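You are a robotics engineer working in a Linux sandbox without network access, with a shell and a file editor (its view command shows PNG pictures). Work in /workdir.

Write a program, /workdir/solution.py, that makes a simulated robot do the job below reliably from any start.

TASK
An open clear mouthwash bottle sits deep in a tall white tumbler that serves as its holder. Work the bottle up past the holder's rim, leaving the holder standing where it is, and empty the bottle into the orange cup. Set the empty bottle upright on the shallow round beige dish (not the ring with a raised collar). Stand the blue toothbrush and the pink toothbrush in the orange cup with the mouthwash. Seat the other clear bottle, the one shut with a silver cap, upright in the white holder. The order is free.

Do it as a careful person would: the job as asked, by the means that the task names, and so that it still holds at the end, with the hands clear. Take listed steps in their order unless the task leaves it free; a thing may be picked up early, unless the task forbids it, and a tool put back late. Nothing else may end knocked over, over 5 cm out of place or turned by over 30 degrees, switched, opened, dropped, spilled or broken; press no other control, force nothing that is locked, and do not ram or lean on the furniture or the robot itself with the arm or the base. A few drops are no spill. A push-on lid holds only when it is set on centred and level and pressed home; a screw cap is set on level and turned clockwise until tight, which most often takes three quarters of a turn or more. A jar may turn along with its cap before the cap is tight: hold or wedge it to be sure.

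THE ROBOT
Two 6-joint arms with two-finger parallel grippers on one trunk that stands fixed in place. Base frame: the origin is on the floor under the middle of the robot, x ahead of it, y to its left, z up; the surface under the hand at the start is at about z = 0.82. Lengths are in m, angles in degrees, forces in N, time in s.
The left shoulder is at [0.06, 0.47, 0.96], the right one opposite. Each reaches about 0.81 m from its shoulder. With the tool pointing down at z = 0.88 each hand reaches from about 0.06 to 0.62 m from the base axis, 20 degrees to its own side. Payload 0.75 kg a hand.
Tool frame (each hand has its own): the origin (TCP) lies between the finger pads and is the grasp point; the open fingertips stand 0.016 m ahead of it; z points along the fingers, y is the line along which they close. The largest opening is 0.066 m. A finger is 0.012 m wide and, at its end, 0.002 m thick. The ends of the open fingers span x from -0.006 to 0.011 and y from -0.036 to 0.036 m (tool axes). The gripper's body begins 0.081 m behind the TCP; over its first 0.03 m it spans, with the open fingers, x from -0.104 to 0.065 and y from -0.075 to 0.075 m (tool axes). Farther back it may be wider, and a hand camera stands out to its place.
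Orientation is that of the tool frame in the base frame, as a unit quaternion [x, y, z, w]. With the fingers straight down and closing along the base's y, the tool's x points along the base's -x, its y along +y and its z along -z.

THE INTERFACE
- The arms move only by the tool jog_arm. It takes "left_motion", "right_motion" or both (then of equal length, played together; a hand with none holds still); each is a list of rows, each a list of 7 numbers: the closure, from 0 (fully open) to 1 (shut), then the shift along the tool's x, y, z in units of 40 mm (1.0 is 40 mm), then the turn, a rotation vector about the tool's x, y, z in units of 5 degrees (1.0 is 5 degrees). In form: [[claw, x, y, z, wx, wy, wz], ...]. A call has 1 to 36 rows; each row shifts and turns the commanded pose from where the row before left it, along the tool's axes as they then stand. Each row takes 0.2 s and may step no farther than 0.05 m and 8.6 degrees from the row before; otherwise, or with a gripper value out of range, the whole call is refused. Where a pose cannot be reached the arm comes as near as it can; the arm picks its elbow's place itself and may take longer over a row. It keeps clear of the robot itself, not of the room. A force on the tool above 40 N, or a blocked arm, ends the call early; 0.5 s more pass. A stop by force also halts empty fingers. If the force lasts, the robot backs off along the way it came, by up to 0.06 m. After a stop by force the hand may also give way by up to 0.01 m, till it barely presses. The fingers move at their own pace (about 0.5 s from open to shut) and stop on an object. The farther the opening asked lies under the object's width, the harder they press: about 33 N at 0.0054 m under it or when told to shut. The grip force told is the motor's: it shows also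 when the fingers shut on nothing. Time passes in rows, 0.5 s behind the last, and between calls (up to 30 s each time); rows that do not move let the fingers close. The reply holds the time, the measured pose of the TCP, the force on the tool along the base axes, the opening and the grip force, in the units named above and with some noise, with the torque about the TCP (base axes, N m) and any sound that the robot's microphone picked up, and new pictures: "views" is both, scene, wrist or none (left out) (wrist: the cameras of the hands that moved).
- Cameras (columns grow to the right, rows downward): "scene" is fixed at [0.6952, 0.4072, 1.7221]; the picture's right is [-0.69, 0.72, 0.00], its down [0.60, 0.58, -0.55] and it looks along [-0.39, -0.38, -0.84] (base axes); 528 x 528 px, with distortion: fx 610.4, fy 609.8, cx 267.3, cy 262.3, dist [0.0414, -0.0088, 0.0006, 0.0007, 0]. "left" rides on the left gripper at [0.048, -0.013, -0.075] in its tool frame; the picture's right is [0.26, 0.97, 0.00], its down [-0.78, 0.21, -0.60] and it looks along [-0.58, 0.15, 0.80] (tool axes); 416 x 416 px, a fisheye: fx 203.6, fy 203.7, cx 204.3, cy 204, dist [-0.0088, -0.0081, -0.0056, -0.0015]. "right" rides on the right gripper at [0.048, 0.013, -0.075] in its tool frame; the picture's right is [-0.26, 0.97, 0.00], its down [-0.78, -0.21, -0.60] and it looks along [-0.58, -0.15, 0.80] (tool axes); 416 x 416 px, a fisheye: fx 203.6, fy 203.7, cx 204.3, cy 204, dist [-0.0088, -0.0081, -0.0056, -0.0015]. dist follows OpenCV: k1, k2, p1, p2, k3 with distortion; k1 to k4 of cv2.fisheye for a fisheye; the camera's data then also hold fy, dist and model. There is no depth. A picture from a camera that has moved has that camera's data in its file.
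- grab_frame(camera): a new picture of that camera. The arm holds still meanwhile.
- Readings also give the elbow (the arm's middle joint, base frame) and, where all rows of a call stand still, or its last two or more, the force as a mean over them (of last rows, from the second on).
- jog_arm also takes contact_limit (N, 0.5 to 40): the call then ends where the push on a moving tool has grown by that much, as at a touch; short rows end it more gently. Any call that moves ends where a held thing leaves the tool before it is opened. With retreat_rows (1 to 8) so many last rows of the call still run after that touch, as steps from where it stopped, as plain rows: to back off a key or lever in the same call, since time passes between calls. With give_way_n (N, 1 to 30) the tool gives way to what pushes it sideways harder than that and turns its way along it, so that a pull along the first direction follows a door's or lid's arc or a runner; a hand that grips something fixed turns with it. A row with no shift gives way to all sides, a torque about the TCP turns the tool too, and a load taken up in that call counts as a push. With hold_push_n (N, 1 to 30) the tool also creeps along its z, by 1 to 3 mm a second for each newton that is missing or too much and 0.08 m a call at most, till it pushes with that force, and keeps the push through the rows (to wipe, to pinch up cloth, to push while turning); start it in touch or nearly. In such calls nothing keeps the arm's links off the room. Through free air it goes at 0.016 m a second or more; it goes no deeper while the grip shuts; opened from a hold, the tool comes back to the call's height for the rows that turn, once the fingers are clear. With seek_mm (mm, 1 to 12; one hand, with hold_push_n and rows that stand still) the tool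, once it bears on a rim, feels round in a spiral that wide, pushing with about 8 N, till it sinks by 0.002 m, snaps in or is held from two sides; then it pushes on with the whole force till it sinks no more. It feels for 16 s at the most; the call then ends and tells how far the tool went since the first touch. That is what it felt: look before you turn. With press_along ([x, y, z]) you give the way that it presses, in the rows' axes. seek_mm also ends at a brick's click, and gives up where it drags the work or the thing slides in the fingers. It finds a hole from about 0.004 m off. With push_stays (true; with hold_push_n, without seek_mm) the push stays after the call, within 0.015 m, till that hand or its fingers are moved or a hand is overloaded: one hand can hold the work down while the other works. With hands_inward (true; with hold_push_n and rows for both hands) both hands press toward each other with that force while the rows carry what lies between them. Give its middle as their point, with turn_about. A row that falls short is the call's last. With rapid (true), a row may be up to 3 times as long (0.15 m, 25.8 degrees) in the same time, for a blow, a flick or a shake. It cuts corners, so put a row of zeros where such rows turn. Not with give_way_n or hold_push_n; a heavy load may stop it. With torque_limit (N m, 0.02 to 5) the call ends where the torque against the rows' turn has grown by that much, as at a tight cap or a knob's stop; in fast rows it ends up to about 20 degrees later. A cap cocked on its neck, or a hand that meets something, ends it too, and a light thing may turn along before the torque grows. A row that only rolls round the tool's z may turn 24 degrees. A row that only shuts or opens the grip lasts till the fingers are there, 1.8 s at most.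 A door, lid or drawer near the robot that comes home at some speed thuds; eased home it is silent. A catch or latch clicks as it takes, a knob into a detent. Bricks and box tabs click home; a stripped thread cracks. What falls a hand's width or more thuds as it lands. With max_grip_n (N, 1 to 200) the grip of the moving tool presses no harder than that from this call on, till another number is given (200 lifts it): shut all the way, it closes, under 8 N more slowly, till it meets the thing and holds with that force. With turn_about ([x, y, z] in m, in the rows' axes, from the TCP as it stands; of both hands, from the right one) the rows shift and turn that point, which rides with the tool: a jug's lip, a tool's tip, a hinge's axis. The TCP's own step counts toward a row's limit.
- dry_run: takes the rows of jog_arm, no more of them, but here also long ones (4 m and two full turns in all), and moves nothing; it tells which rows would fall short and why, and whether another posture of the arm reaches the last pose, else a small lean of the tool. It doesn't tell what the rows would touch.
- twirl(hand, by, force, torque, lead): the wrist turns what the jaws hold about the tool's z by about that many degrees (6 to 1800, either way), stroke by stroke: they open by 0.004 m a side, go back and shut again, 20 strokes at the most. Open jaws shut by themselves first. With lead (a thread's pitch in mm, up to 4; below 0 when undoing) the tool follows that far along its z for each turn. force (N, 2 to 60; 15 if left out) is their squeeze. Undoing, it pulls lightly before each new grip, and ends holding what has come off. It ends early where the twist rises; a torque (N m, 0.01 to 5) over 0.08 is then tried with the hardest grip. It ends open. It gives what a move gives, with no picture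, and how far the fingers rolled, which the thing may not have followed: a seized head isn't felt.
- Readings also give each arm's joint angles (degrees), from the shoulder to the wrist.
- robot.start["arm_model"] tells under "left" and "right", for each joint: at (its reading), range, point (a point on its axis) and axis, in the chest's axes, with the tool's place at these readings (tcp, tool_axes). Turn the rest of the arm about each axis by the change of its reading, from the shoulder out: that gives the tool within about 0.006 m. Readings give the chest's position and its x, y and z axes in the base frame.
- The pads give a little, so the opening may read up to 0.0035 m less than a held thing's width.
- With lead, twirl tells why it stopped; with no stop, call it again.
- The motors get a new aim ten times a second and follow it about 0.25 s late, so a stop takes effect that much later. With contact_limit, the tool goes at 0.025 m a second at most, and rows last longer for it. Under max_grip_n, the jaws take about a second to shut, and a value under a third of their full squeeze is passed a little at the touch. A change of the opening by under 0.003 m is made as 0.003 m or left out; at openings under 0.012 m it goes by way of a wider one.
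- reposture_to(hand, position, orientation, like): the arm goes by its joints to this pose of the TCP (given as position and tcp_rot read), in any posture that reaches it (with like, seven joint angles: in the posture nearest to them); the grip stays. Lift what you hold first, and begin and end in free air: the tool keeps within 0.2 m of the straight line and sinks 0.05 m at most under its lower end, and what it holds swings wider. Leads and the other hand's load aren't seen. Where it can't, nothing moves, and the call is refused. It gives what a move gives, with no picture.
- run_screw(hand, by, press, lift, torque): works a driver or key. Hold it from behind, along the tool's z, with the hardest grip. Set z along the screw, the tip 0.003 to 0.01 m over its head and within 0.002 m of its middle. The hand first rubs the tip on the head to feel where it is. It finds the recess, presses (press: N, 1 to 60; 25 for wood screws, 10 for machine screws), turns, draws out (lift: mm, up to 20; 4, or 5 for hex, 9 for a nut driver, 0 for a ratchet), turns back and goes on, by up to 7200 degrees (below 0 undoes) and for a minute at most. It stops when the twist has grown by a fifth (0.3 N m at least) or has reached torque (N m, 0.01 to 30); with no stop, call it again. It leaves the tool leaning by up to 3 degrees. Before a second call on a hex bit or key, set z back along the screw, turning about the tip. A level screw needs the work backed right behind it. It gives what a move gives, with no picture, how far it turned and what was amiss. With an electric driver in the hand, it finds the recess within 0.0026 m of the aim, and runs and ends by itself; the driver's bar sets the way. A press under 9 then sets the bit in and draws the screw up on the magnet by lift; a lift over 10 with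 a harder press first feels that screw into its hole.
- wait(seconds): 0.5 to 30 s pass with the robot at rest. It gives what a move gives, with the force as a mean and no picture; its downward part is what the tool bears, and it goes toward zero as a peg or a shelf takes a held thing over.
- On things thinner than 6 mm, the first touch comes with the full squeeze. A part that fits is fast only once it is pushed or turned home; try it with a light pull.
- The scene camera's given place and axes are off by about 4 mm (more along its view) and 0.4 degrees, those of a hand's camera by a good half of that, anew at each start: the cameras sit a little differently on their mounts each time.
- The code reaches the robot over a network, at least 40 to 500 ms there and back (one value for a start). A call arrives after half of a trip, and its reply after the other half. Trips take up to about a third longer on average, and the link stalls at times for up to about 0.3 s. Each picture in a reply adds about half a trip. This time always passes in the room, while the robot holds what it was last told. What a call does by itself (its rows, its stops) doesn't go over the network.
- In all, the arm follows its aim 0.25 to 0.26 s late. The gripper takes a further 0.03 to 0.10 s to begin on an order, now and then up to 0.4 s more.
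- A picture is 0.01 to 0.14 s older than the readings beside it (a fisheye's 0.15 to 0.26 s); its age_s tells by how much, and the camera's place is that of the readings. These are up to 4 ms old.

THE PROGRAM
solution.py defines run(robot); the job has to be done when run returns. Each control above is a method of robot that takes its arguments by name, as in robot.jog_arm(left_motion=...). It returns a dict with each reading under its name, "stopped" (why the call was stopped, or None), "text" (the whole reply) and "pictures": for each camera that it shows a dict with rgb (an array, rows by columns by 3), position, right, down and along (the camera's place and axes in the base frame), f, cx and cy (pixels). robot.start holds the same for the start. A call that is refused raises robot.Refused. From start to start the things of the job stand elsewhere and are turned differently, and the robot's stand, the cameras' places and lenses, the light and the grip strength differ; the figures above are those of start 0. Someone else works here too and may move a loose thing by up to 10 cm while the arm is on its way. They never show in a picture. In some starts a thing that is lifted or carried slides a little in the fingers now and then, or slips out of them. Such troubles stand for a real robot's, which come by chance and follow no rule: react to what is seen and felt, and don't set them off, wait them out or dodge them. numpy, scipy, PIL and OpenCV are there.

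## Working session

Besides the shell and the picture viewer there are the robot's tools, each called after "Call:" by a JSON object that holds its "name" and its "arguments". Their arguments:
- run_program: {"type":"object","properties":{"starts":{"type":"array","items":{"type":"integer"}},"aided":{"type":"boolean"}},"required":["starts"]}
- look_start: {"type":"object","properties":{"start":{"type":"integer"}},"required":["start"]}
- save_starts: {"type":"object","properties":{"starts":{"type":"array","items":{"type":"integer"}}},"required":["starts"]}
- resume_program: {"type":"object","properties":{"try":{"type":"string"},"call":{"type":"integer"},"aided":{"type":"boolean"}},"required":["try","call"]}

Start 0 reads:
t: 0.0
left_position: [0.2794, 0.081, 1.1556]
left_tcp_rot: [0.0, 1.0, 0.005, -0.003]
left_force: [0.9, -2.2, 2.6]
left_torque: [0.08, 0.04, 0.01]
left_width: 0.066
left_grip_force: 0.0
left_joint angles: [60.6, 28.4, 0.0, 29.4, 0.0, 122.9, 60.6]
left_elbow: [0.156, 0.3, 1.1961]
right_position: [0.2611, -0.1253, 1.1565]
right_tcp_rot: [-0.001, 1.0, -0.005, -0.002]
right_force: [-0.4, 1.0, 0.4]
right_torque: [0.0, 0.01, 0.02]
right_width: 0.066
right_grip_force: 0.1
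right_joint angles: [59.7, 12.9, 0.0, 54.1, 0.0, 113.6, 59.6]
right_elbow: [0.1231, -0.362, 1.2389]
chest position: [-0.0002, -0.0, 0.96]
chest axes: [[1.0, 0.0004, 0.0], [-0.0004, 1.0, 0.0], [0.0, 0.0, 1.0]]
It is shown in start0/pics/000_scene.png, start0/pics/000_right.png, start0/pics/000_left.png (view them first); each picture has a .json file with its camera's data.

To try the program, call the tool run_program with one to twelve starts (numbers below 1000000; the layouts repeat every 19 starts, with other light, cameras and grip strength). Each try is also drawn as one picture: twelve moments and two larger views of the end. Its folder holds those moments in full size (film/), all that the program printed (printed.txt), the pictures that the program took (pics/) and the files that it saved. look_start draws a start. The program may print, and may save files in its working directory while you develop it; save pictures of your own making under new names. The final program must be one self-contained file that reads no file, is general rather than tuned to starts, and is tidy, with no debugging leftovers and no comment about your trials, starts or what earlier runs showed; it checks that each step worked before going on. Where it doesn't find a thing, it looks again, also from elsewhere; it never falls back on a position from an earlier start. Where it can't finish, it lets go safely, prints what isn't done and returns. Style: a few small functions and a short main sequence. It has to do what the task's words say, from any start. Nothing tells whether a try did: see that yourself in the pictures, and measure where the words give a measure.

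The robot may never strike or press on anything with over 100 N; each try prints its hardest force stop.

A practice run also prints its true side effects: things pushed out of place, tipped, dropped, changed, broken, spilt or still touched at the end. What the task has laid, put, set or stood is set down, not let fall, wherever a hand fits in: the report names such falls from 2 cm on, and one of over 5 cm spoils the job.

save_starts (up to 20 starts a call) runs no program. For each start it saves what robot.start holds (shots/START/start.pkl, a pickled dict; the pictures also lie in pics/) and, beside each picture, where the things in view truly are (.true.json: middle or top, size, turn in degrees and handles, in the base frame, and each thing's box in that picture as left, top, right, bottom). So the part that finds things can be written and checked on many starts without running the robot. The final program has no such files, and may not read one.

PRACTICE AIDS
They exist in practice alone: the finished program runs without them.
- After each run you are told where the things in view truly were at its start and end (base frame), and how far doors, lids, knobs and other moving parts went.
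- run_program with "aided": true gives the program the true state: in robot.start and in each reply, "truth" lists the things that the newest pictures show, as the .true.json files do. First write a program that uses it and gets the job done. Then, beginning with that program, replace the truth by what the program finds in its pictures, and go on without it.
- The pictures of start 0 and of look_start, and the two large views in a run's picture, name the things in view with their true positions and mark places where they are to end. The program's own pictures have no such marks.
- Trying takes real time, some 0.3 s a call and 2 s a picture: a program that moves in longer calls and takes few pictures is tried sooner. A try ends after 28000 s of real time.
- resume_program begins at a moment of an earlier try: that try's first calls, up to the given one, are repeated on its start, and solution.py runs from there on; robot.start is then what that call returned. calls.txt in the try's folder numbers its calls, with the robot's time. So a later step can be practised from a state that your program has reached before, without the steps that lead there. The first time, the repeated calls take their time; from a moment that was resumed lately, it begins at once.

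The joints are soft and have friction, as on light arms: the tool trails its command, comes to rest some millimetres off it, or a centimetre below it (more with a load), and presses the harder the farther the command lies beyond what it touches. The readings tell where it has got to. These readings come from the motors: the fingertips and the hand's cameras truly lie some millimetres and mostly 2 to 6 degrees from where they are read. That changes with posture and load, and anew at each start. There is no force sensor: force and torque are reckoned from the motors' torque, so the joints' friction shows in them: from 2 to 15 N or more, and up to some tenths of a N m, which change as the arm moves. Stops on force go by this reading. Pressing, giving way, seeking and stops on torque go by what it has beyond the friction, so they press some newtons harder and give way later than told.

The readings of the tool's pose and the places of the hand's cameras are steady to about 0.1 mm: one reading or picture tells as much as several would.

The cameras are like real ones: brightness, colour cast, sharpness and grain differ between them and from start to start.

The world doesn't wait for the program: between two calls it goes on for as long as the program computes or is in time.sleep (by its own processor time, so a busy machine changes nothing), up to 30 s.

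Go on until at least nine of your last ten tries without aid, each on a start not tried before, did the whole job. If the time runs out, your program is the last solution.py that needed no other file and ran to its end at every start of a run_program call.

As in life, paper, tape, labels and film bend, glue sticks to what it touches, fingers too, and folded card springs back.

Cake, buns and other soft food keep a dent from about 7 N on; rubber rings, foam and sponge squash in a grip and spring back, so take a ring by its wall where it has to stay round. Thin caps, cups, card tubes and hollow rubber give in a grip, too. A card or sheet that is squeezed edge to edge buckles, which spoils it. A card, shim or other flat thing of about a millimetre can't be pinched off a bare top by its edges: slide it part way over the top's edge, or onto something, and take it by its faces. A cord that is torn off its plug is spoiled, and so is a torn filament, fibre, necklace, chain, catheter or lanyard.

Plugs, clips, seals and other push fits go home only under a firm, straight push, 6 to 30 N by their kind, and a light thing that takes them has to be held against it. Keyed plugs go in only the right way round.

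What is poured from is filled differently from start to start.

```bash
cd /workdir; ls -laR . | head -60; cat start0/pics/*.json; nproc; free -g; python3 -c "import cv2, scipy, numpy; print(cv2.__version__, scipy.__version__, numpy.__version__)"; pip list 2>/dev/null
```

```text
.:
total 16
drwxr-xr-x  4 agent agent 4096 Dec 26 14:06 .
drwxr-xr-x 22 root  root  4096 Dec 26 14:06 ..
drwxr-xr-x  2 agent agent 4096 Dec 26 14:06 pics
drwxr-xr-x  3 agent agent 4096 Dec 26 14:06 start0

./pics:
total 8
drwxr-xr-x 2 agent agent 4096 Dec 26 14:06 .
drwxr-xr-x 4 agent agent 4096 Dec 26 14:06 ..

./start0:
total 12
drwxr-xr-x 3 agent agent 4096 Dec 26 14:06 .
drwxr-xr-x 4 agent agent 4096 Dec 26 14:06 ..
drwxr-xr-x 2 agent agent 4096 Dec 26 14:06 pics

./start0/pics:
total 964
drwxr-xr-x 2 agent agent   4096 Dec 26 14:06 .
drwxr-xr-x 3 agent agent   4096 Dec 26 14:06 ..
-rw-r--r-- 1 agent agent    276 Jan  1  1970 000_left.json
-rw-r--r-- 1 agent agent 246746 Jan  1  1970 000_left.png
-rw-r--r-- 1 agent agent    277 Jan  1  1970 000_right.json
-rw-r--r-- 1 agent agent 258894 Jan  1  1970 000_right.png
-rw-r--r-- 1 agent agent    274 Jan  1  1970 000_scene.json
-rw-r--r-- 1 agent agent 453544 Jan  1  1970 000_scene.png
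{"position": [0.2317, 0.0677, 1.2309], "right": [-0.2581, 0.966, 0.0116], "down": [0.7793, 0.2011, 0.5935], "along": [0.5711, 0.1622, -0.8047], "f": 203.6, "cx": 204.3, "cy": 204.0, "fy": 203.7, "dist": [-0.0088, -0.0081, -0.0056, -0.0015], "model": "fisheye", "age_s": 0.213}{"position": [0.2143, -0.1119, 1.2313], "right": [0.2533, 0.9673, -0.012], "down": [0.78, -0.1969, 0.5941], "along": [0.5723, -0.1598, -0.8043], "f": 203.6, "cx": 204.3, "cy": 204.0, "fy": 203.7, "dist": [-0.0088, -0.0081, -0.0056, -0.0015], "model": "fisheye", "age_s": 0.186}{"position": [0.6952, 0.4072, 1.7221], "right": [-0.693, 0.721, 0.0], "down": [0.6033, 0.5798, -0.5476], "along": [-0.3948, -0.3794, -0.8368], "f": 610.4, "cx": 267.3, "cy": 262.3, "fy": 609.8, "dist": [0.0414, -0.0088, 0.0006, 0.0007, 0], "model": "radial", "age_s": 0.115}2
               total        used        free      shared  buff/cache   available
Mem:               3           0           3           0           0           3
Swap:              0           0           0
4.12.0 1.16.1 2.3.5
```

View /workdir/start0/pics/000_scene.png

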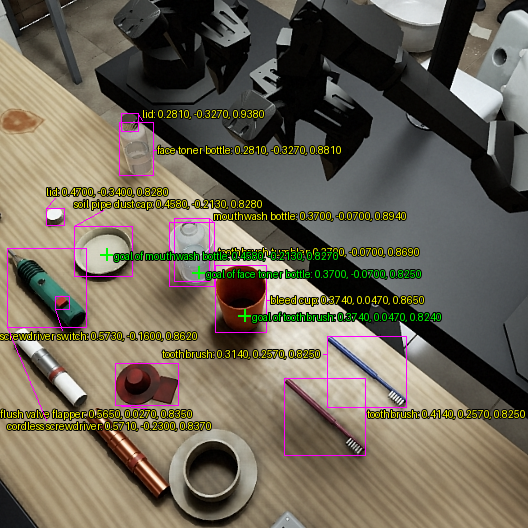

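View /workdir/start0/pics/000_right.png

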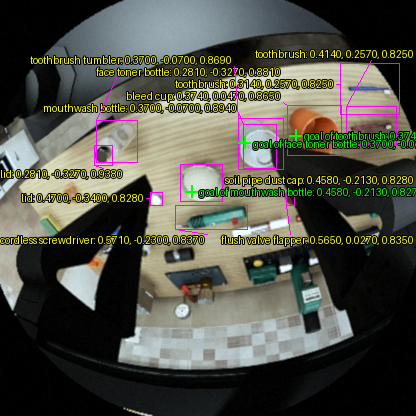

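View /workdir/start0/pics/000_left.png

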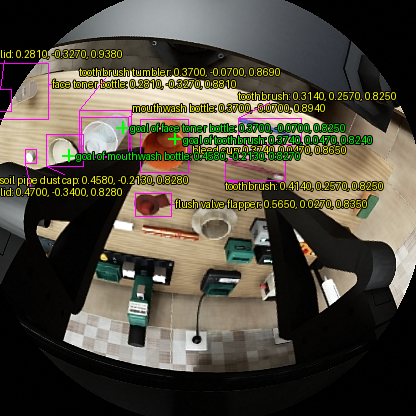

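Call:
{"name": "save_starts", "arguments": {"starts": [0,1,2,3,4,5,6,7,8,9,10,11,12,13,14,15,16,17,18,19]}}

```text
shots/0: start.pkl, pics/000_scene.true.json, pics/000_right.true.json, pics/000_left.true.json
shots/1: start.pkl, pics/000_scene.true.json, pics/000_right.true.json, pics/000_left.true.json
shots/2: start.pkl, pics/000_scene.true.json, pics/000_right.true.json, pics/000_left.true.json
shots/3: start.pkl, pics/000_scene.true.json, pics/000_right.true.json, pics/000_left.true.json
shots/4: start.pkl, pics/000_scene.true.json, pics/000_right.true.json, pics/000_left.true.json
shots/5: start.pkl, pics/000_scene.true.json, pics/000_right.true.json, pics/000_left.true.json
shots/6: start.pkl, pics/000_scene.true.json, pics/000_right.true.json, pics/000_left.true.json
shots/7: start.pkl, pics/000_scene.true.json, pics/000_right.true.json, pics/000_left.true.json
shots/8: start.pkl, pics/000_scene.true.json, pics/000_right.true.json, pics/000_left.true.json
shots/9: start.pkl, pics/000_scene.true.json, pics/000_right.true.json, pics/000_left.true.json
shots/10: start.pkl, pics/000_scene.true.json, pics/000_right.true.json, pics/000_left.true.json
shots/11: start.pkl, pics/000_scene.true.json, pics/000_right.true.json, pics/000_left.true.json
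shots/12: start.pkl, pics/000_scene.true.json, pics/000_right.true.json, pics/000_left.true.json
shots/13: start.pkl, pics/000_scene.true.json, pics/000_right.true.json, pics/000_left.true.json
shots/14: start.pkl, pics/000_scene.true.json, pics/000_right.true.json, pics/000_left.true.json
shots/15: start.pkl, pics/000_scene.true.json, pics/000_right.true.json, pics/000_left.true.json
shots/16: start.pkl, pics/000_scene.true.json, pics/000_right.true.json, pics/000_left.true.json
shots/17: start.pkl, pics/000_scene.true.json, pics/000_right.true.json, pics/000_left.true.json
shots/18: start.pkl, pics/000_scene.true.json, pics/000_right.true.json, pics/000_left.true.json
shots/19: start.pkl, pics/000_scene.true.json, pics/000_right.true.json, pics/000_left.true.json
```

```bash
cd /workdir; ls . shots shots/0 shots/0/*; cat shots/0/pics/*scene.true.json | head -c 6000
```

```text
shots/0/start.pkl

.:
pics
shots
start0

shots:
0
1
10
11
12
13
14
15
16
17
18
19
2
3
4
5
6
7
8
9

shots/0:
pics
start.pkl

shots/0/pics:
000_left.json
000_left.png
000_left.true.json
000_right.json
000_right.png
000_right.true.json
000_scene.json
000_scene.png
000_scene.true.json
{"time_s": 0.0, "things": [{"name": "mouthwash bottle", "centre": [0.37, -0.07, 0.894], "size": [0.048, 0.048, 0.138], "yaw": 90.0, "tilt": 0, "foot_top_z": [0.825, 0.963], "box": [174, 218, 209, 281]}, {"name": "bleed cup", "centre": [0.374, 0.047, 0.865], "size": [0.08, 0.078, 0.09], "yaw": 179.0, "tilt": 0, "foot_top_z": [0.82, 0.91], "box": [215, 265, 266, 332]}, {"name": "soil pipe dust cap", "centre": [0.458, -0.213, 0.828], "size": [0.1, 0.098, 0.017], "yaw": 97.0, "tilt": 0, "foot_top_z": [0.82, 0.837], "box": [74, 226, 132, 276]}, {"name": "toothbrush", "centre": [0.314, 0.257, 0.825], "size": [0.01, 0.017, 0.153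], "yaw": 162.0, "tilt": 90, "foot_top_z": [0.82, 0.83], "box": [327, 336, 406, 407]}, {"name": "bleed cup", "top": [0.374, 0.047, 0.824], "size": [0.044, 0.044], "yaw": 179.0}, {"name": "toothbrush", "centre": [0.414, 0.257, 0.825], "size": [0.01, 0.017, 0.153], "yaw": 161.0, "tilt": 90, "foot_top_z": [0.82, 0.83], "box": [284, 378, 365, 455]}, {"name": "face toner bottle", "centre": [0.281, -0.327, 0.881], "size": [0.048, 0.048, 0.123], "yaw": 124.0, "tilt": 0, "foot_top_z": [0.82, 0.943], "box": [119, 122, 153, 175]}, {"name": "tumbler", "top": [0.37, -0.07, 0.825], "size": [0.038, 0.038], "yaw": 90.0}, {"name": "lid", "centre": [0.281, -0.327, 0.938], "size": [0.028, 0.028, 0.016], "yaw": 124.0, "tilt": 0, "foot_top_z": [0.93, 0.946], "box": [121, 113, 138, 131]}, {"name": "toothbrush tumbler", "centre": [0.37, -0.07, 0.869], "size": [0.072, 0.07, 0.098], "yaw": 90.0, "tilt": 0, "foot_top_z": [0.82, 0.918], "box": [169, 222, 214, 286]}, {"name": "screwdriver switch", "centre": [0.573, -0.16, 0.862], "handles": [[0.574, -0.16, 0.864]], "moves": "slides", "axis": [0.0, -1.0, -0.01], "now": 0.0, "shut_open": [0.0, 0.014], "box": [55, 296, 69, 309]}, {"name": "flush valve flapper", "centre": [0.565, 0.027, 0.835], "size": [0.094, 0.068, 0.03], "yaw": 120.0, "tilt": 0, "foot_top_z": [0.82, 0.85], "box": [115, 363, 178, 405]}, {"name": "lid", "centre": [0.47, -0.34, 0.828], "size": [0.028, 0.028, 0.016], "yaw": 90.0, "tilt": 0, "foot_top_z": [0.82, 0.836], "box": [46, 208, 64, 225]}, {"name": "cordless screwdriver", "centre": [0.571, -0.23, 0.837], "size": [0.2, 0.038, 0.038], "yaw": 90.0, "tilt": 5, "foot_top_z": [0.816, 0.859], "box": [7, 248, 86, 327]}]}
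```

```bash
cd /workdir; cat > show.py <<'E'
import pickle, json, sys
d=pickle.load(open('shots/0/start.pkl','rb'))
for k,v in d.items():
    if k=='pictures':
        for c,p in v.items(): print(c,{a:(b if a!='rgb' else b.shape) for a,b in p.items()})
    else: print(k, ':', v)
E
python3 show.py
python3 - <<'E'
import json
for s in range(20):
    T={}
    seen=[]
    for c in ['scene','left','right']:
        for t in json.load(open(f'/workdir/shots/{s}/pics/000_{c}.true.json'))['things']:
            if 'centre' in t and 'size' in t and (t['name'],t['centre']) not in seen:
                seen.append((t['name'],t['centre']))
                T.setdefault(t['name'],[]).append((t['centre'],t['size'],t['yaw'],c[0]))
    print('--',s)
    for n in ['mouthwash bottle','toothbrush tumbler','bleed cup','soil pipe dust cap','face toner bottle','toothbrush']:
        print('  ',n[:12],' | '.join(f"{a} {b} {y} {c}" for a,b,y,c in T.get(n,[])))
    print('   others',[ (n,v[0][0][:2]) for n,v in T.items() if n not in ['mouthwash bottle','toothbrush tumbler','bleed cup','soil pipe dust cap','face toner bottle','toothbrush']])
    if s>3: break
E
```

```text
stopped : None
text : t: 0.0
left_position: [0.2794, 0.081, 1.1556]
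left_tcp_rot: [0.0, 1.0, 0.005, -0.003]
left_force: [0.9, -2.2, 2.6]
left_torque: [0.08, 0.04, 0.01]
left_width: 0.066
left_grip_force: 0.0
left_joint angles: [60.6, 28.4, 0.0, 29.4, 0.0, 122.9, 60.6]
left_elbow: [0.156, 0.3, 1.1961]
right_position: [0.2611, -0.1253, 1.1565]
right_tcp_rot: [-0.001, 1.0, -0.005, -0.002]
right_force: [-0.4, 1.0, 0.4]
right_torque: [0.0, 0.01, 0.02]
right_width: 0.066
right_grip_force: 0.1
right_joint angles: [59.7, 12.9, 0.0, 54.1, 0.0, 113.6, 59.6]
right_elbow: [0.1231, -0.362, 1.2389]
chest position: [-0.0002, -0.0, 0.96]
chest axes: [[1.0, 0.0004, 0.0], [-0.0004, 1.0, 0.0], [0.0, 0.0, 1.0]]
t : 0.0
left_position : [0.2794, 0.081, 1.1556]
left_tcp_rot : [0.0, 1.0, 0.005, -0.003]
left_force : [0.9, -2.2, 2.6]
left_torque : [0.08, 0.04, 0.01]
left_width : 0.066
left_grip_force : 0.0
left_joint angles : [60.6, 28.4, 0.0, 29.4, 0.0, 122.9, 60.6]
left_elbow : [0.156, 0.3, 1.1961]
right_position : [0.2611, -0.1253, 1.1565]
right_tcp_rot : [-0.001, 1.0, -0.005, -0.002]
right_force : [-0.4, 1.0, 0.4]
right_torque : [0.0, 0.01, 0.02]
right_width : 0.066
right_grip_force : 0.1
right_joint angles : [59.7, 12.9, 0.0, 54.1, 0.0, 113.6, 59.6]
right_elbow : [0.1231, -0.362, 1.2389]
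chest position : [-0.0002, -0.0, 0.96]
chest axes : [[1.0, 0.0004, 0.0], [-0.0004, 1.0, 0.0], [0.0, 0.0, 1.0]]
scene {'position': array([0.6952, 0.4072, 1.7221]), 'right': array([-0.693,  0.721,  0.   ]), 'down': array([ 0.6033,  0.5798, -0.5476]), 'along': array([-0.3948, -0.3794, -0.8368]), 'f': 610.4, 'cx': 267.3, 'cy': 262.3, 'fy': 609.8, 'dist': array([ 0.0414, -0.0088,  0.0006,  0.0007,  0.    ]), 'model': 'radial', 'age_s': 0.115, 'rgb': (528, 528, 3)}
right {'position': array([ 0.2143, -0.1119,  1.2313]), 'right': array([ 0.2533,  0.9673, -0.012 ]), 'down': array([ 0.78  , -0.1969,  0.5941]), 'along': array([ 0.5723, -0.1598, -0.8043]), 'f': 203.6, 'cx': 204.3, 'cy': 204.0, 'fy': 203.7, 'dist': array([-0.0088, -0.0081, -0.0056, -0.0015]), 'model': 'fisheye', 'age_s': 0.186, 'rgb': (416, 416, 3)}
left {'position': array([0.2317, 0.0677, 1.2309]), 'right': array([-0.2581,  0.966 ,  0.0116]), 'down': array([0.7793, 0.2011, 0.5935]), 'along': array([ 0.5711,  0.1622, -0.8047]), 'f': 203.6, 'cx': 204.3, 'cy': 204.0, 'fy': 203.7, 'dist': array([-0.0088, -0.0081, -0.0056, -0.0015]), 'model': 'fisheye', 'age_s': 0.213, 'rgb': (416, 416, 3)}
arm_model : {'left': {'at': [60.58, 28.42, 0.0, 29.41, 0.01, 122.89, 60.57], 'range': [[-175.0, 175.0], [-104.0, 70.0], [0.0, 0.0], [2.0, 178.0], [-175.0, 175.0], [-105.0, 126.0], [-175.0, 175.0]], 'point': [[0.06, 0.47, -0.0481], [0.06, 0.47, 0.0], [0.06, 0.47, 0.0], [0.1558, 0.3, 0.2355], [0.239, 0.1525, 0.342], [0.2806, 0.0788, 0.3953], [0.2799, 0.08, 0.2905]], 'axis': [[0.0, 0.0, -1.0], [0.8711, 0.4911, 0.0], [0.0, 0.0, 0.0], [0.8711, 0.4911, 0.0], [-0.4157, 0.7373, -0.5325], [0.8711, 0.4911, -0.0002], [0.0063, -0.0108, 0.9999]], 'slides': [False, False, False, False, False, False, False], 'tcp': [0.2794, 0.081, 0.1955], 'tool_axes':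 [[-1.0, -0.0005, 0.0055], [-0.0004, 0.9999, 0.0108], [-0.0055, 0.0108, -0.9999]]}, 'right': {'at': [59.73, 12.89, 0.0, 54.15, 0.0, 113.62, 59.64], 'range': [[-175.0, 175.0], [-104.0, 70.0], [0.0, 0.0], [2.0, 178.0], [-175.0, 175.0], [-105.0, 126.0], [-175.0, 175.0]], 'point': [[0.06, -0.47, -0.048], [0.06, -0.47, 0.0], [0.06, -0.47, 0.0], [0.123, -0.362, 0.2791], [0.2159, -0.203, 0.3572], [0.2623, -0.1235, 0.3962], [0.2617, -0.1245, 0.2914]], 'axis': [[0.0, 0.0, 1.0], [-0.8636, 0.5041, 0.0], [0.0, 0.0, 0.0], [-0.8636, 0.5041, 0.0], [0.4642, 0.7952, 0.39], [-0.8636, 0.5041, 0.0], [-0.0058, -0.0099, -0.9999]], 'slides': [False, False, False, False, False, False, False], 'tcp': [0.2612, -0.1255, 0.1964], 'tool_axes': [[-1.0, -0.0008, 0.005], [-0.0008, 1.0, -0.0099], [-0.005, -0.0099, -0.9999]]}}
-- 0
   mouthwash bo [0.37, -0.07, 0.894] [0.048, 0.048, 0.138] 90.0 s
   toothbrush t [0.37, -0.07, 0.869] [0.072, 0.07, 0.098] 90.0 s
   bleed cup [0.374, 0.047, 0.865] [0.08, 0.078, 0.09] 179.0 s
   soil pipe du [0.458, -0.213, 0.828] [0.1, 0.098, 0.017] 97.0 s
   face toner b [0.281, -0.327, 0.881] [0.048, 0.048, 0.123] 124.0 s
   toothbrush [0.314, 0.257, 0.825] [0.01, 0.017, 0.153] 162.0 s | [0.414, 0.257, 0.825] [0.01, 0.017, 0.153] 161.0 s
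   others [('lid', [0.281, -0.327]), ('flush valve flapper', [0.565, 0.027]), ('cordless screwdriver', [0.571, -0.23])]
-- 1
   mouthwash bo [0.32, -0.02, 0.894] [0.048, 0.048, 0.138] 90.0 s
   toothbrush t [0.32, -0.02, 0.869] [0.072, 0.07, 0.098] 90.0 s
   bleed cup [0.33, 0.096, 0.865] [0.08, 0.078, 0.09] 154.0 s
   soil pipe du [0.42, -0.076, 0.828] [0.1, 0.098, 0.017] -1.0 s
   face toner b [0.268, -0.247, 0.881] [0.048, 0.048, 0.123] -126.0 s
   toothbrush [0.264, 0.306, 0.825] [0.01, 0.017, 0.153] 162.0 s | [0.364, 0.306, 0.825] [0.01, 0.017, 0.153] 161.0 s
   others [('lid', [0.268, -0.247]), ('detail scrubbing brush', [0.501, -0.43]), ('toilet floor flange', [0.535, 0.25]), ('cistern fill nozzle', [0.56, -0.52]), ('new tap cartridge', [0.58, -0.41]), ('flush valve flapper', [0.515, 0.077])]
-- 2
   mouthwash bo [0.32, -0.07, 0.894] [0.048, 0.048, 0.138] 90.0 s
   toothbrush t [0.32, -0.07, 0.869] [0.072, 0.07, 0.098] 90.0 s
   bleed cup [0.326, 0.057, 0.865] [0.08, 0.078, 0.09] -100.0 s
   soil pipe du [0.322, -0.246, 0.828] [0.1, 0.098, 0.017] -12.0 s
   face toner b [0.319, -0.355, 0.881] [0.048, 0.048, 0.123] 68.0 s
   toothbrush [0.264, 0.257, 0.825] [0.01, 0.017, 0.153] 162.0 s | [0.364, 0.257, 0.825] [0.01, 0.017, 0.153] 161.0 s
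   others [('lid', [0.319, -0.355]), ('flush valve flapper', [0.515, 0.027]), ('cordless screwdriver', [0.521, -0.23]), ('toilet floor flange', [0.535, 0.2])]
-- 3
   mouthwash bo [0.32, -0.12, 0.894] [0.048, 0.048, 0.138] 90.0 s
   toothbrush t [0.32, -0.12, 0.869] [0.072, 0.07, 0.098] 90.0 s
   bleed cup [0.295, 0.04, 0.865] [0.08, 0.078, 0.09] 152.0 s
   soil pipe du [0.404, -0.237, 0.828] [0.1, 0.098, 0.017] -114.0 s
   face toner b [0.288, -0.377, 0.881] [0.048, 0.048, 0.123] 4.0 s
   toothbrush [0.264, 0.207, 0.825] [0.01, 0.017, 0.153] 162.0 s | [0.364, 0.207, 0.825] [0.01, 0.017, 0.153] 161.0 s
   others [('lid', [0.288, -0.377]), ('sealant pot', [0.52, 0.43]), ('cordless screwdriver', [0.521, -0.28]), ('damp timber batten', [0.505, 0.56])]
-- 4
   mouthwash bo [0.32, -0.07, 0.894] [0.048, 0.048, 0.138] 90.0 s
   toothbrush t [0.32, -0.07, 0.869] [0.072, 0.07, 0.098] 90.0 s
   bleed cup [0.313, 0.043, 0.865] [0.08, 0.078, 0.09] -162.0 s
   soil pipe du [0.403, -0.236, 0.828] [0.1, 0.098, 0.017] 64.0 s
   face toner b [0.278, -0.157, 0.881] [0.048, 0.048, 0.123] -23.0 s
   toothbrush [0.264, 0.257, 0.825] [0.01, 0.017, 0.153] 162.0 s | [0.364, 0.257, 0.825] [0.01, 0.017, 0.153] 161.0 s
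   others [('lid', [0.278, -0.157]), ('cordless screwdriver', [0.521, -0.23]), ('flush valve flapper', [0.515, 0.027]), ('toilet floor flange', [0.535, 0.2])]
```

```bash
cd /workdir; mkdir -p v; python3 - <<'E'
from PIL import Image
for k in range(2):
    im=Image.new('RGB',(528*3,528*3))
    for i in range(9):
        s=k*9+i+1
        im.paste(Image.open(f'shots/{s}/pics/000_scene.png'),(528*(i%3),528*(i//3)))
    im.save(f'v/scenes{k}.png')
E
```

```text
(no output)
```

View /workdir/v/scenes0.png

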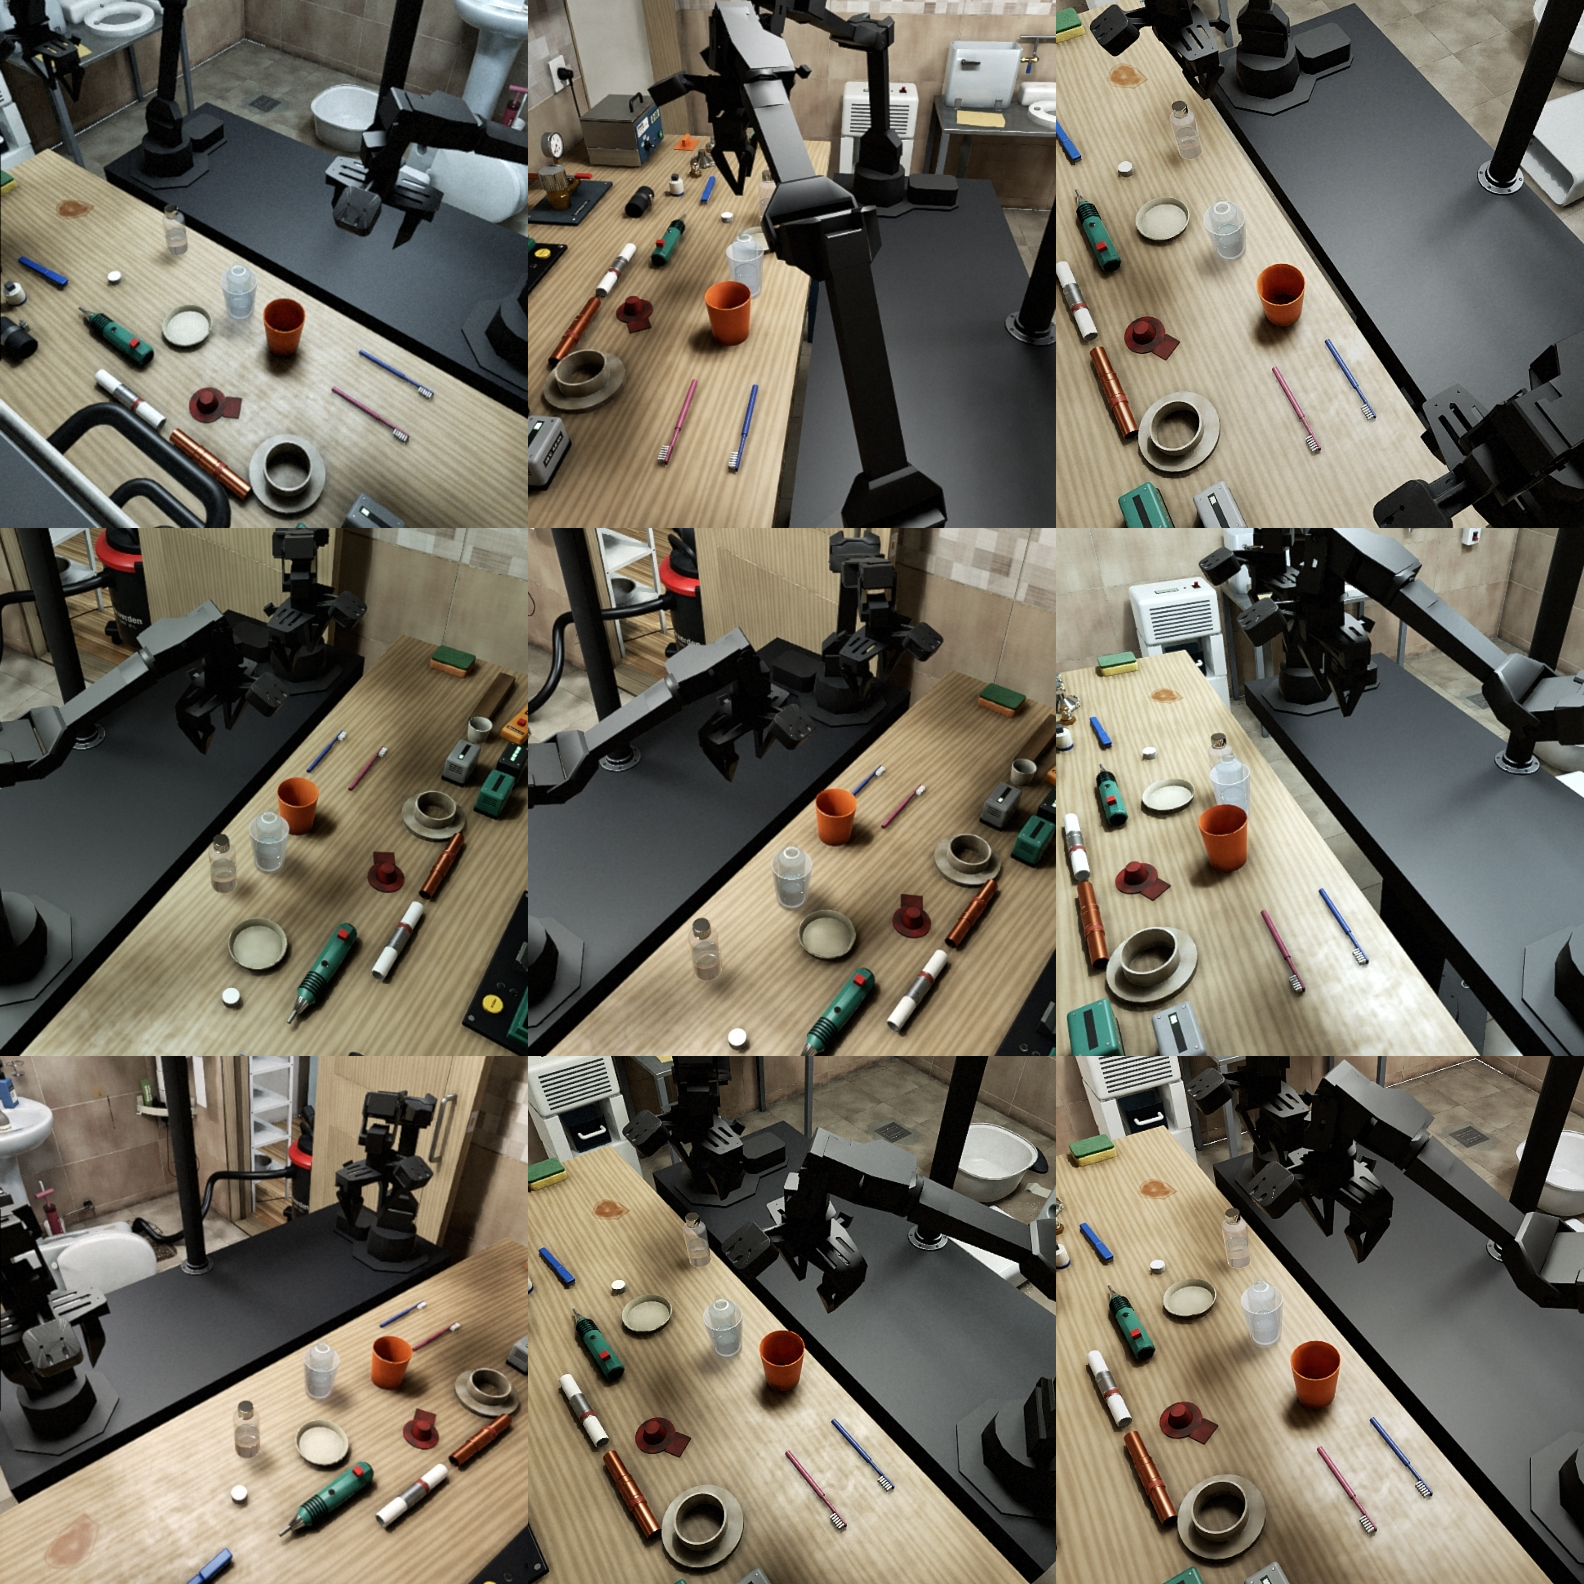

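View /workdir/v/scenes1.png

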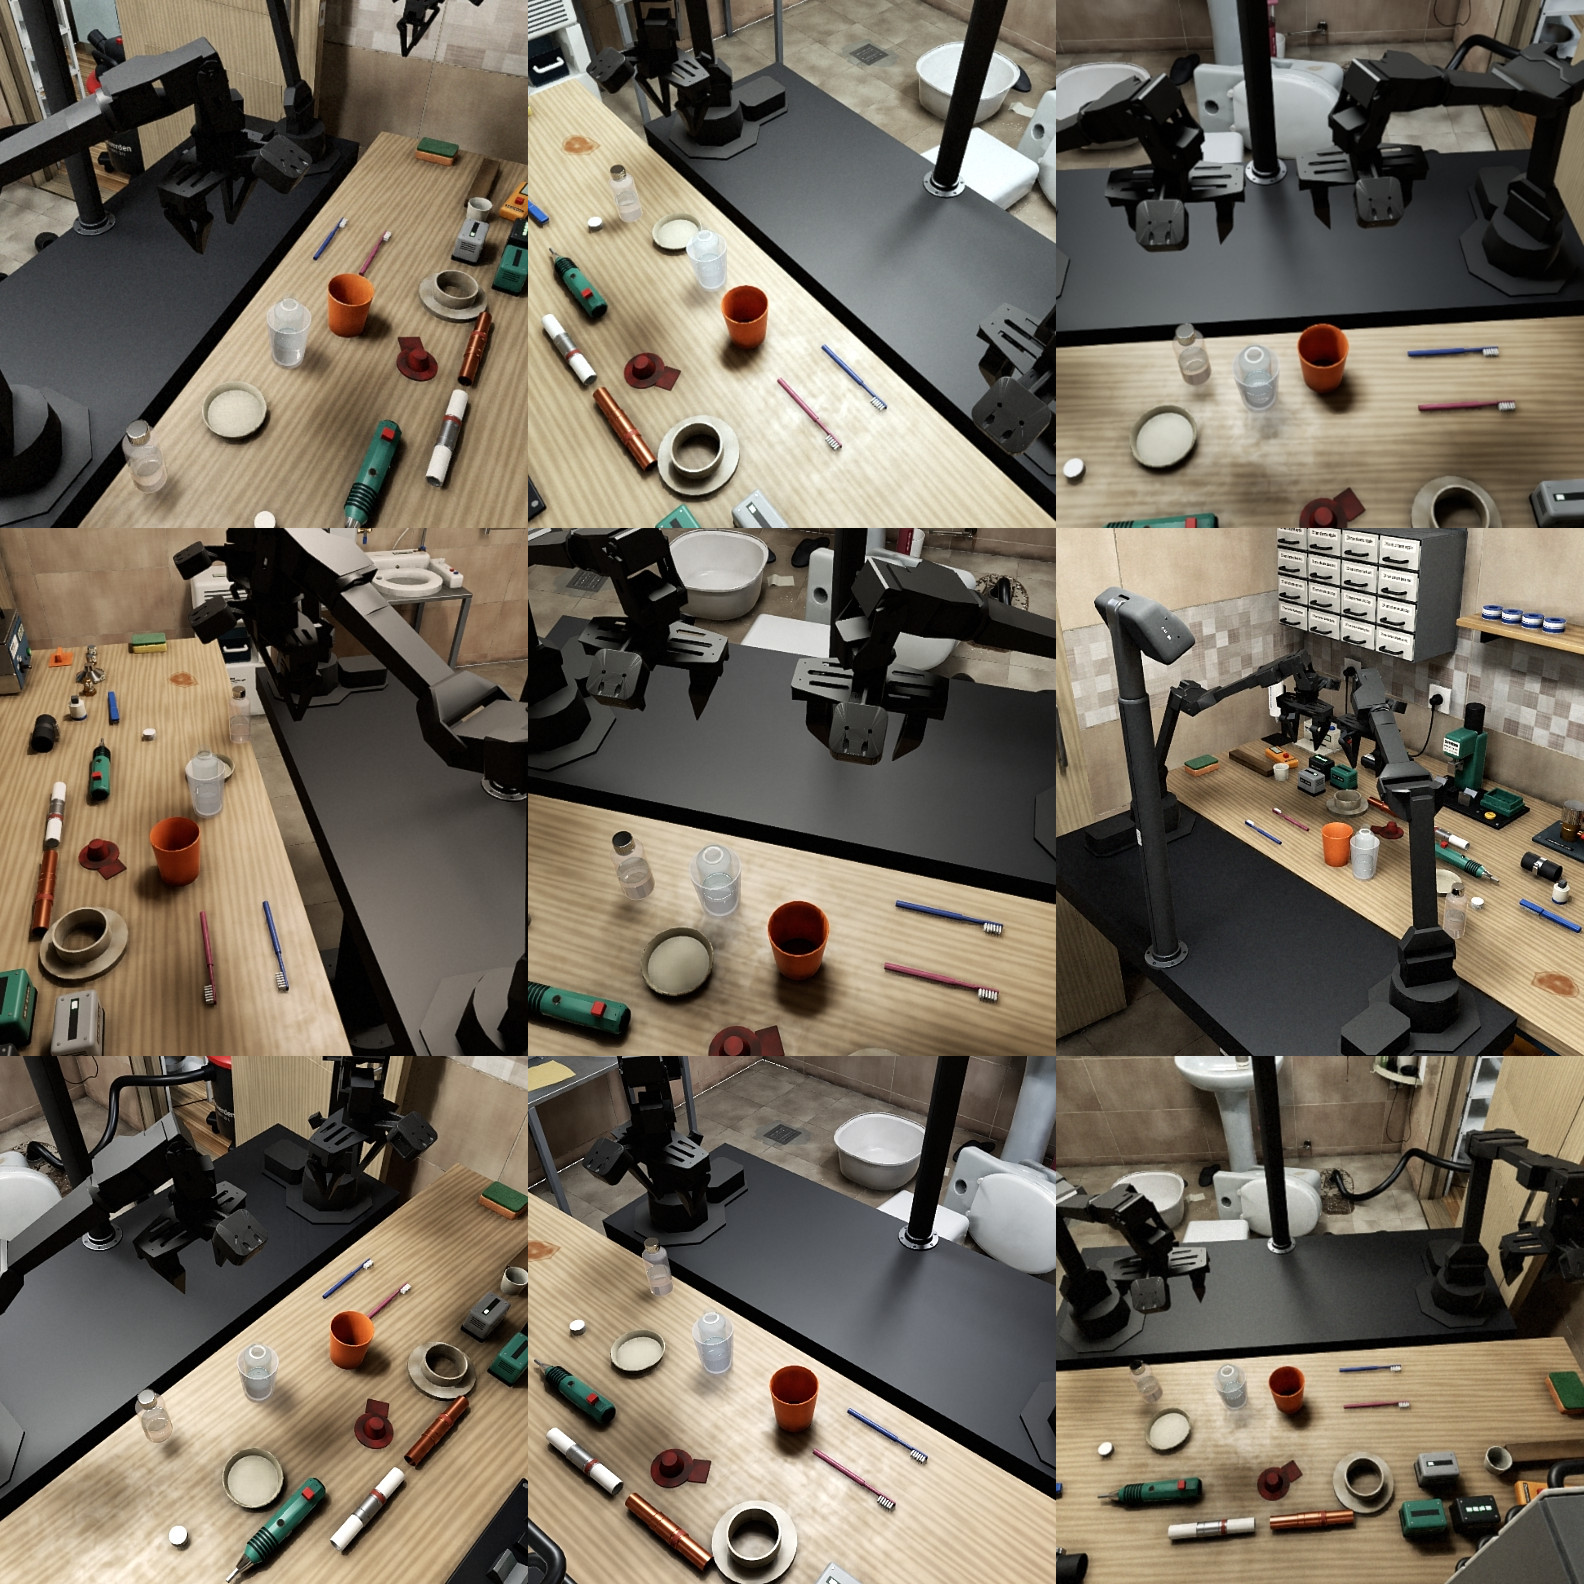

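```bash
cd /workdir; cat > truth.py <<'E'
import json, pickle, numpy as np
def things(s):
    T={}; seen=[]
    for c in ['scene','left','right']:
        for t in json.load(open(f'/workdir/shots/{s}/pics/000_{c}.true.json'))['things']:
            if 'centre' in t and 'size' in t and (t['name'],t['centre']) not in seen:
                seen.append((t['name'],t['centre']))
                T.setdefault(t['name'],[]).append(t)
    return T
def start(s): return pickle.load(open(f'/workdir/shots/{s}/start.pkl','rb'))
E
python3 - <<'E'
from truth import *
for s in range(20):
    T=things(s); d=start(s)
    o=f'{s:2d} '
    for n,k in [('toothbrush tumbler','H'),('bleed cup','C'),('soil pipe dust cap','D'),('face toner bottle','T'),('toothbrush','b')]:
        for t in T.get(n,[]): o+=f"{k}({t['centre'][0]:.3f},{t['centre'][1]:.3f}"+(f",{t['yaw']:.0f}" if k=='b' else '')+") "
    print(o, 'z',T['toothbrush tumbler'][0]['foot_top_z'], 'cam',d['pictures']['scene']['position'].round(2), round(d['pictures']['scene']['f']))
print({n:{tuple(t['size']) for s in range(20) for t in things(s).get(n,[])} for n in ['mouthwash bottle','toothbrush tumbler','bleed cup','soil pipe dust cap','face toner bottle','toothbrush','lid']})
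E
```

```text
 0 H(0.370,-0.070) C(0.374,0.047) D(0.458,-0.213) T(0.281,-0.327) b(0.314,0.257,162) b(0.414,0.257,161)  z [0.82, 0.918] cam [0.7  0.41 1.72] 610
 1 H(0.320,-0.020) C(0.330,0.096) D(0.420,-0.076) T(0.268,-0.247) b(0.264,0.306,162) b(0.364,0.306,161)  z [0.82, 0.918] cam [0.81 0.4  1.68] 509
 2 H(0.320,-0.070) C(0.326,0.057) D(0.322,-0.246) T(0.319,-0.355) b(0.264,0.257,162) b(0.364,0.257,161)  z [0.82, 0.918] cam [0.13 0.77 1.49] 544
 3 H(0.320,-0.120) C(0.295,0.040) D(0.404,-0.237) T(0.288,-0.377) b(0.264,0.207,162) b(0.364,0.207,161)  z [0.82, 0.918] cam [0.49 0.51 1.8 ] 630
 4 H(0.320,-0.070) C(0.313,0.043) D(0.403,-0.236) T(0.278,-0.157) b(0.264,0.257,162) b(0.364,0.257,161)  z [0.82, 0.918] cam [ 0.77 -0.77  1.87] 706
 5 H(0.320,-0.070) C(0.291,0.108) D(0.421,-0.103) T(0.297,-0.273) b(0.264,0.256,162) b(0.364,0.256,161)  z [0.82, 0.918] cam [ 0.8  -0.7   1.86] 706
 6 H(0.370,-0.120) C(0.420,-0.011) D(0.470,-0.220) T(0.362,-0.203) b(0.314,0.207,162) b(0.414,0.207,161)  z [0.82, 0.918] cam [0.58 0.69 1.52] 566
 7 H(0.320,-0.020) C(0.381,0.119) D(0.427,-0.106) T(0.348,-0.222) b(0.264,0.306,162) b(0.364,0.306,161)  z [0.82, 0.918] cam [ 0.82 -0.52  1.64] 506
 8 H(0.320,-0.020) C(0.274,0.100) D(0.408,-0.183) T(0.238,-0.263) b(0.264,0.306,162) b(0.364,0.306,161)  z [0.82, 0.918] cam [0.6  0.57 1.67] 548
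 9 H(0.320,-0.070) C(0.308,0.086) D(0.402,-0.221) T(0.271,-0.276) b(0.264,0.257,162) b(0.364,0.257,161)  z [0.82, 0.918] cam [0.6  0.58 1.65] 595
10 H(0.320,-0.120) C(0.382,-0.005) D(0.298,-0.261) T(0.245,-0.406) b(0.264,0.206,162) b(0.364,0.206,161)  z [0.82, 0.918] cam [ 0.57 -0.67  1.57] 551
11 H(0.320,-0.120) C(0.342,0.021) D(0.306,-0.260) T(0.348,-0.374) b(0.264,0.206,162) b(0.364,0.206,161)  z [0.82, 0.918] cam [0.65 0.52 1.72] 596
12 H(0.320,-0.020) C(0.288,0.083) D(0.380,-0.165) T(0.270,-0.123) b(0.264,0.306,162) b(0.364,0.306,161)  z [0.82, 0.918] cam [0.8  0.04 1.72] 622
13 H(0.370,-0.070) C(0.437,0.083) D(0.352,-0.181) T(0.270,-0.296) b(0.314,0.256,162) b(0.414,0.256,161)  z [0.82, 0.918] cam [0.42 0.73 1.52] 549
14 H(0.320,-0.070) C(0.377,0.062) D(0.427,-0.096) T(0.325,-0.198) b(0.264,0.256,162) b(0.364,0.256,161)  z [0.82, 0.918] cam [0.77 0.16 1.7 ] 668
15 H(0.320,-0.070) C(0.317,0.023) D(0.421,-0.232) T(0.302,-0.361) b(0.264,0.256,162) b(0.364,0.256,161)  z [0.82, 0.918] cam [-0.77 -1.06  1.84] 706
16 H(0.320,-0.020) C(0.386,0.154) D(0.436,-0.146) T(0.256,-0.202) b(0.264,0.306,162) b(0.364,0.306,161)  z [0.82, 0.918] cam [ 0.69 -0.35  1.69] 534
17 H(0.320,-0.120) C(0.324,0.061) D(0.392,-0.252) T(0.242,-0.346) b(0.264,0.206,162) b(0.364,0.206,161)  z [0.82, 0.918] cam [0.79 0.42 1.7 ] 606
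18 H(0.320,-0.120) C(0.333,0.004) D(0.384,-0.264) T(0.287,-0.316) b(0.264,0.206,162) b(0.364,0.206,161)  z [0.82, 0.918] cam [0.86 0.04 1.76] 448
19 H(0.370,-0.070) C(0.374,0.047) D(0.458,-0.213) T(0.281,-0.327) b(0.314,0.256,162) b(0.414,0.256,161)  z [0.82, 0.918] cam [0.82 0.34 1.67] 566
{'mouthwash bottle': {(0.048, 0.048, 0.138)}, 'toothbrush tumbler': {(0.072, 0.07, 0.098)}, 'bleed cup': {(0.08, 0.078, 0.09)}, 'soil pipe dust cap': {(0.1, 0.098, 0.017)}, 'face toner bottle': {(0.048, 0.048, 0.123)}, 'toothbrush': {(0.01, 0.017, 0.153)}, 'lid': {(0.028, 0.028, 0.016)}}
```

```bash
cd /workdir; python3 - <<'E'
from PIL import Image
from truth import *
ims=[]
for s,n in [(14,'toothbrush tumbler'),(6,'toothbrush tumbler'),(10,'toothbrush tumbler'),(13,'toothbrush tumbler'),(14,'face toner bottle'),(10,'face toner bottle'),(2,'bleed cup'),(10,'soil pipe dust cap')]:
    t=[t for t in json.load(open(f'shots/{s}/pics/000_scene.true.json'))['things'] if t['name']==n and 'centre' in t][0]
    b=t['box']; cx,cy=(b[0]+b[2])//2,(b[1]+b[3])//2
    ims.append(Image.fromarray(start(s)['pictures']['scene']['rgb']).crop((cx-50,cy-50,cx+50,cy+50)).resize((350,350),Image.BICUBIC))
im=Image.new('RGB',(1400,700))
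for i,a in enumerate(ims): im.paste(a,(350*(i%4),350*(i//4)))
im.save('v/a.png')
im=Image.new('RGB',(416*3,832))
for i,s in enumerate([3,7,10]):
    for j,c in enumerate(['left','right']):
        im.paste(Image.fromarray(start(s)['pictures'][c]['rgb']),(416*i,416*j))
im.save('v/b.png')
for s in range(20):
    d=start(s); print(s,d['left_position'],d['left_tcp_rot'],d['right_position'],d['right_tcp_rot'], d['pictures']['left']['f'], d['pictures']['left']['rgb'].shape, d['arm_model']['right']['point'][1])
E
```

```text
0 [0.2794, 0.081, 1.1556] [0.0, 1.0, 0.005, -0.003] [0.2611, -0.1253, 1.1565] [-0.001, 1.0, -0.005, -0.002] 203.6 (416, 416, 3) [0.06, -0.47, 0.0]
1 [0.2867, 0.2092, 1.1574] [0.001, 1.0, 0.003, -0.003] [0.3006, -0.4701, 1.1587] [-0.002, 1.0, 0.0, -0.003] 203.6 (416, 416, 3) [0.06, -0.47, 0.0]
2 [0.2779, 0.0842, 1.156] [0.0, 1.0, 0.005, -0.003] [0.2654, -0.1177, 1.1565] [-0.001, 1.0, -0.004, -0.002] 203.6 (416, 416, 3) [0.06, -0.47, 0.0]
3 [0.2995, 0.4705, 1.1578] [0.0, 1.0, 0.0, -0.003] [0.2938, -0.1982, 1.1572] [0.0, 1.0, -0.004, -0.003] 203.6 (416, 416, 3) [0.06, -0.47, 0.0]
4 [0.2603, 0.1291, 1.1567] [0.0, 1.0, 0.004, -0.002] [0.2621, -0.1251, 1.1569] [-0.001, 1.0, -0.004, -0.003] 203.6 (416, 416, 3) [0.06, -0.47, 0.0]
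5 [0.3093, 0.1744, 1.1565] [0.0, 1.0, 0.004, -0.003] [0.2676, -0.1131, 1.1565] [0.0, 1.0, -0.005, -0.003] 203.6 (416, 416, 3) [0.06, -0.47, 0.0]
6 [0.2738, 0.0976, 1.1559] [0.0, 1.0, 0.006, -0.003] [0.2621, -0.125, 1.1568] [-0.002, 1.0, -0.003, -0.003] 203.6 (416, 416, 3) [0.06, -0.47, 0.0]
7 [0.2565, 0.1366, 1.1565] [0.0, 1.0, 0.005, -0.003] [0.3007, -0.4701, 1.1583] [-0.002, 1.0, -0.001, -0.003] 203.6 (416, 416, 3) [0.06, -0.47, 0.0]
8 [0.291, 0.2031, 1.1574] [-0.001, 1.0, 0.003, -0.003] [0.2776, -0.0853, 1.1558] [0.0, 1.0, -0.005, -0.004] 203.6 (416, 416, 3) [0.06, -0.47, 0.0]
9 [0.2729, 0.0991, 1.1566] [0.001, 1.0, 0.004, -0.003] [0.2638, -0.1209, 1.1564] [-0.001, 1.0, -0.005, -0.003] 203.6 (416, 416, 3) [0.06, -0.47, 0.0]
10 [0.3004, 0.4706, 1.1585] [0.0, 1.0, 0.0, -0.003] [0.2689, -0.2315, 1.1579] [0.0, 1.0, -0.003, -0.003] 203.6 (416, 416, 3) [0.06, -0.47, 0.0]
11 [0.3002, 0.47, 1.1575] [0.002, 1.0, 0.001, -0.003] [0.3035, -0.1832, 1.157] [0.0, 1.0, -0.004, -0.003] 203.6 (416, 416, 3) [0.06, -0.47, 0.0]
12 [0.26, 0.129, 1.1568] [0.0, 1.0, 0.004, -0.004] [0.279, -0.0805, 1.1559] [-0.001, 1.0, -0.005, -0.003] 203.6 (416, 416, 3) [0.06, -0.47, 0.0]
13 [0.2669, 0.1143, 1.1564] [0.001, 1.0, 0.004, -0.003] [0.2741, -0.0962, 1.1559] [-0.001, 1.0, -0.006, -0.003] 203.6 (416, 416, 3) [0.06, -0.47, 0.0]
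14 [0.2709, 0.1056, 1.1561] [0.0, 1.0, 0.005, -0.003] [0.2628, -0.1226, 1.1563] [0.0, 1.0, -0.005, -0.004] 203.6 (416, 416, 3) [0.06, -0.47, 0.0]
15 [0.2741, 0.0973, 1.156] [0.001, 1.0, 0.004, -0.003] [0.2671, -0.1139, 1.1569] [0.0, 1.0, -0.004, -0.002] 203.6 (416, 416, 3) [0.06, -0.47, 0.0]
16 [0.3057, 0.1793, 1.1795] [0.0, 1.0, 0.003, -0.002] [0.2769, -0.0864, 1.1563] [-0.001, 1.0, -0.004, -0.003] 203.6 (416, 416, 3) [0.06, -0.47, 0.0]
17 [0.3004, 0.4699, 1.1584] [-0.001, 1.0, 0.001, -0.003] [0.3089, -0.1746, 1.1568] [0.0, 1.0, -0.004, -0.003] 203.6 (416, 416, 3) [0.06, -0.47, 0.0]
18 [0.3005, 0.4697, 1.1582] [-0.001, 1.0, 0.0, -0.003] [0.3089, -0.1741, 1.1569] [-0.001, 1.0, -0.004, -0.004] 203.6 (416, 416, 3) [0.06, -0.47, 0.0]
19 [0.2684, 0.1106, 1.1557] [0.001, 1.0, 0.005, -0.003] [0.3091, -0.173, 1.1563] [-0.001, 1.0, -0.004, -0.004] 203.6 (416, 416, 3) [0.06, -0.47, 0.0]
```

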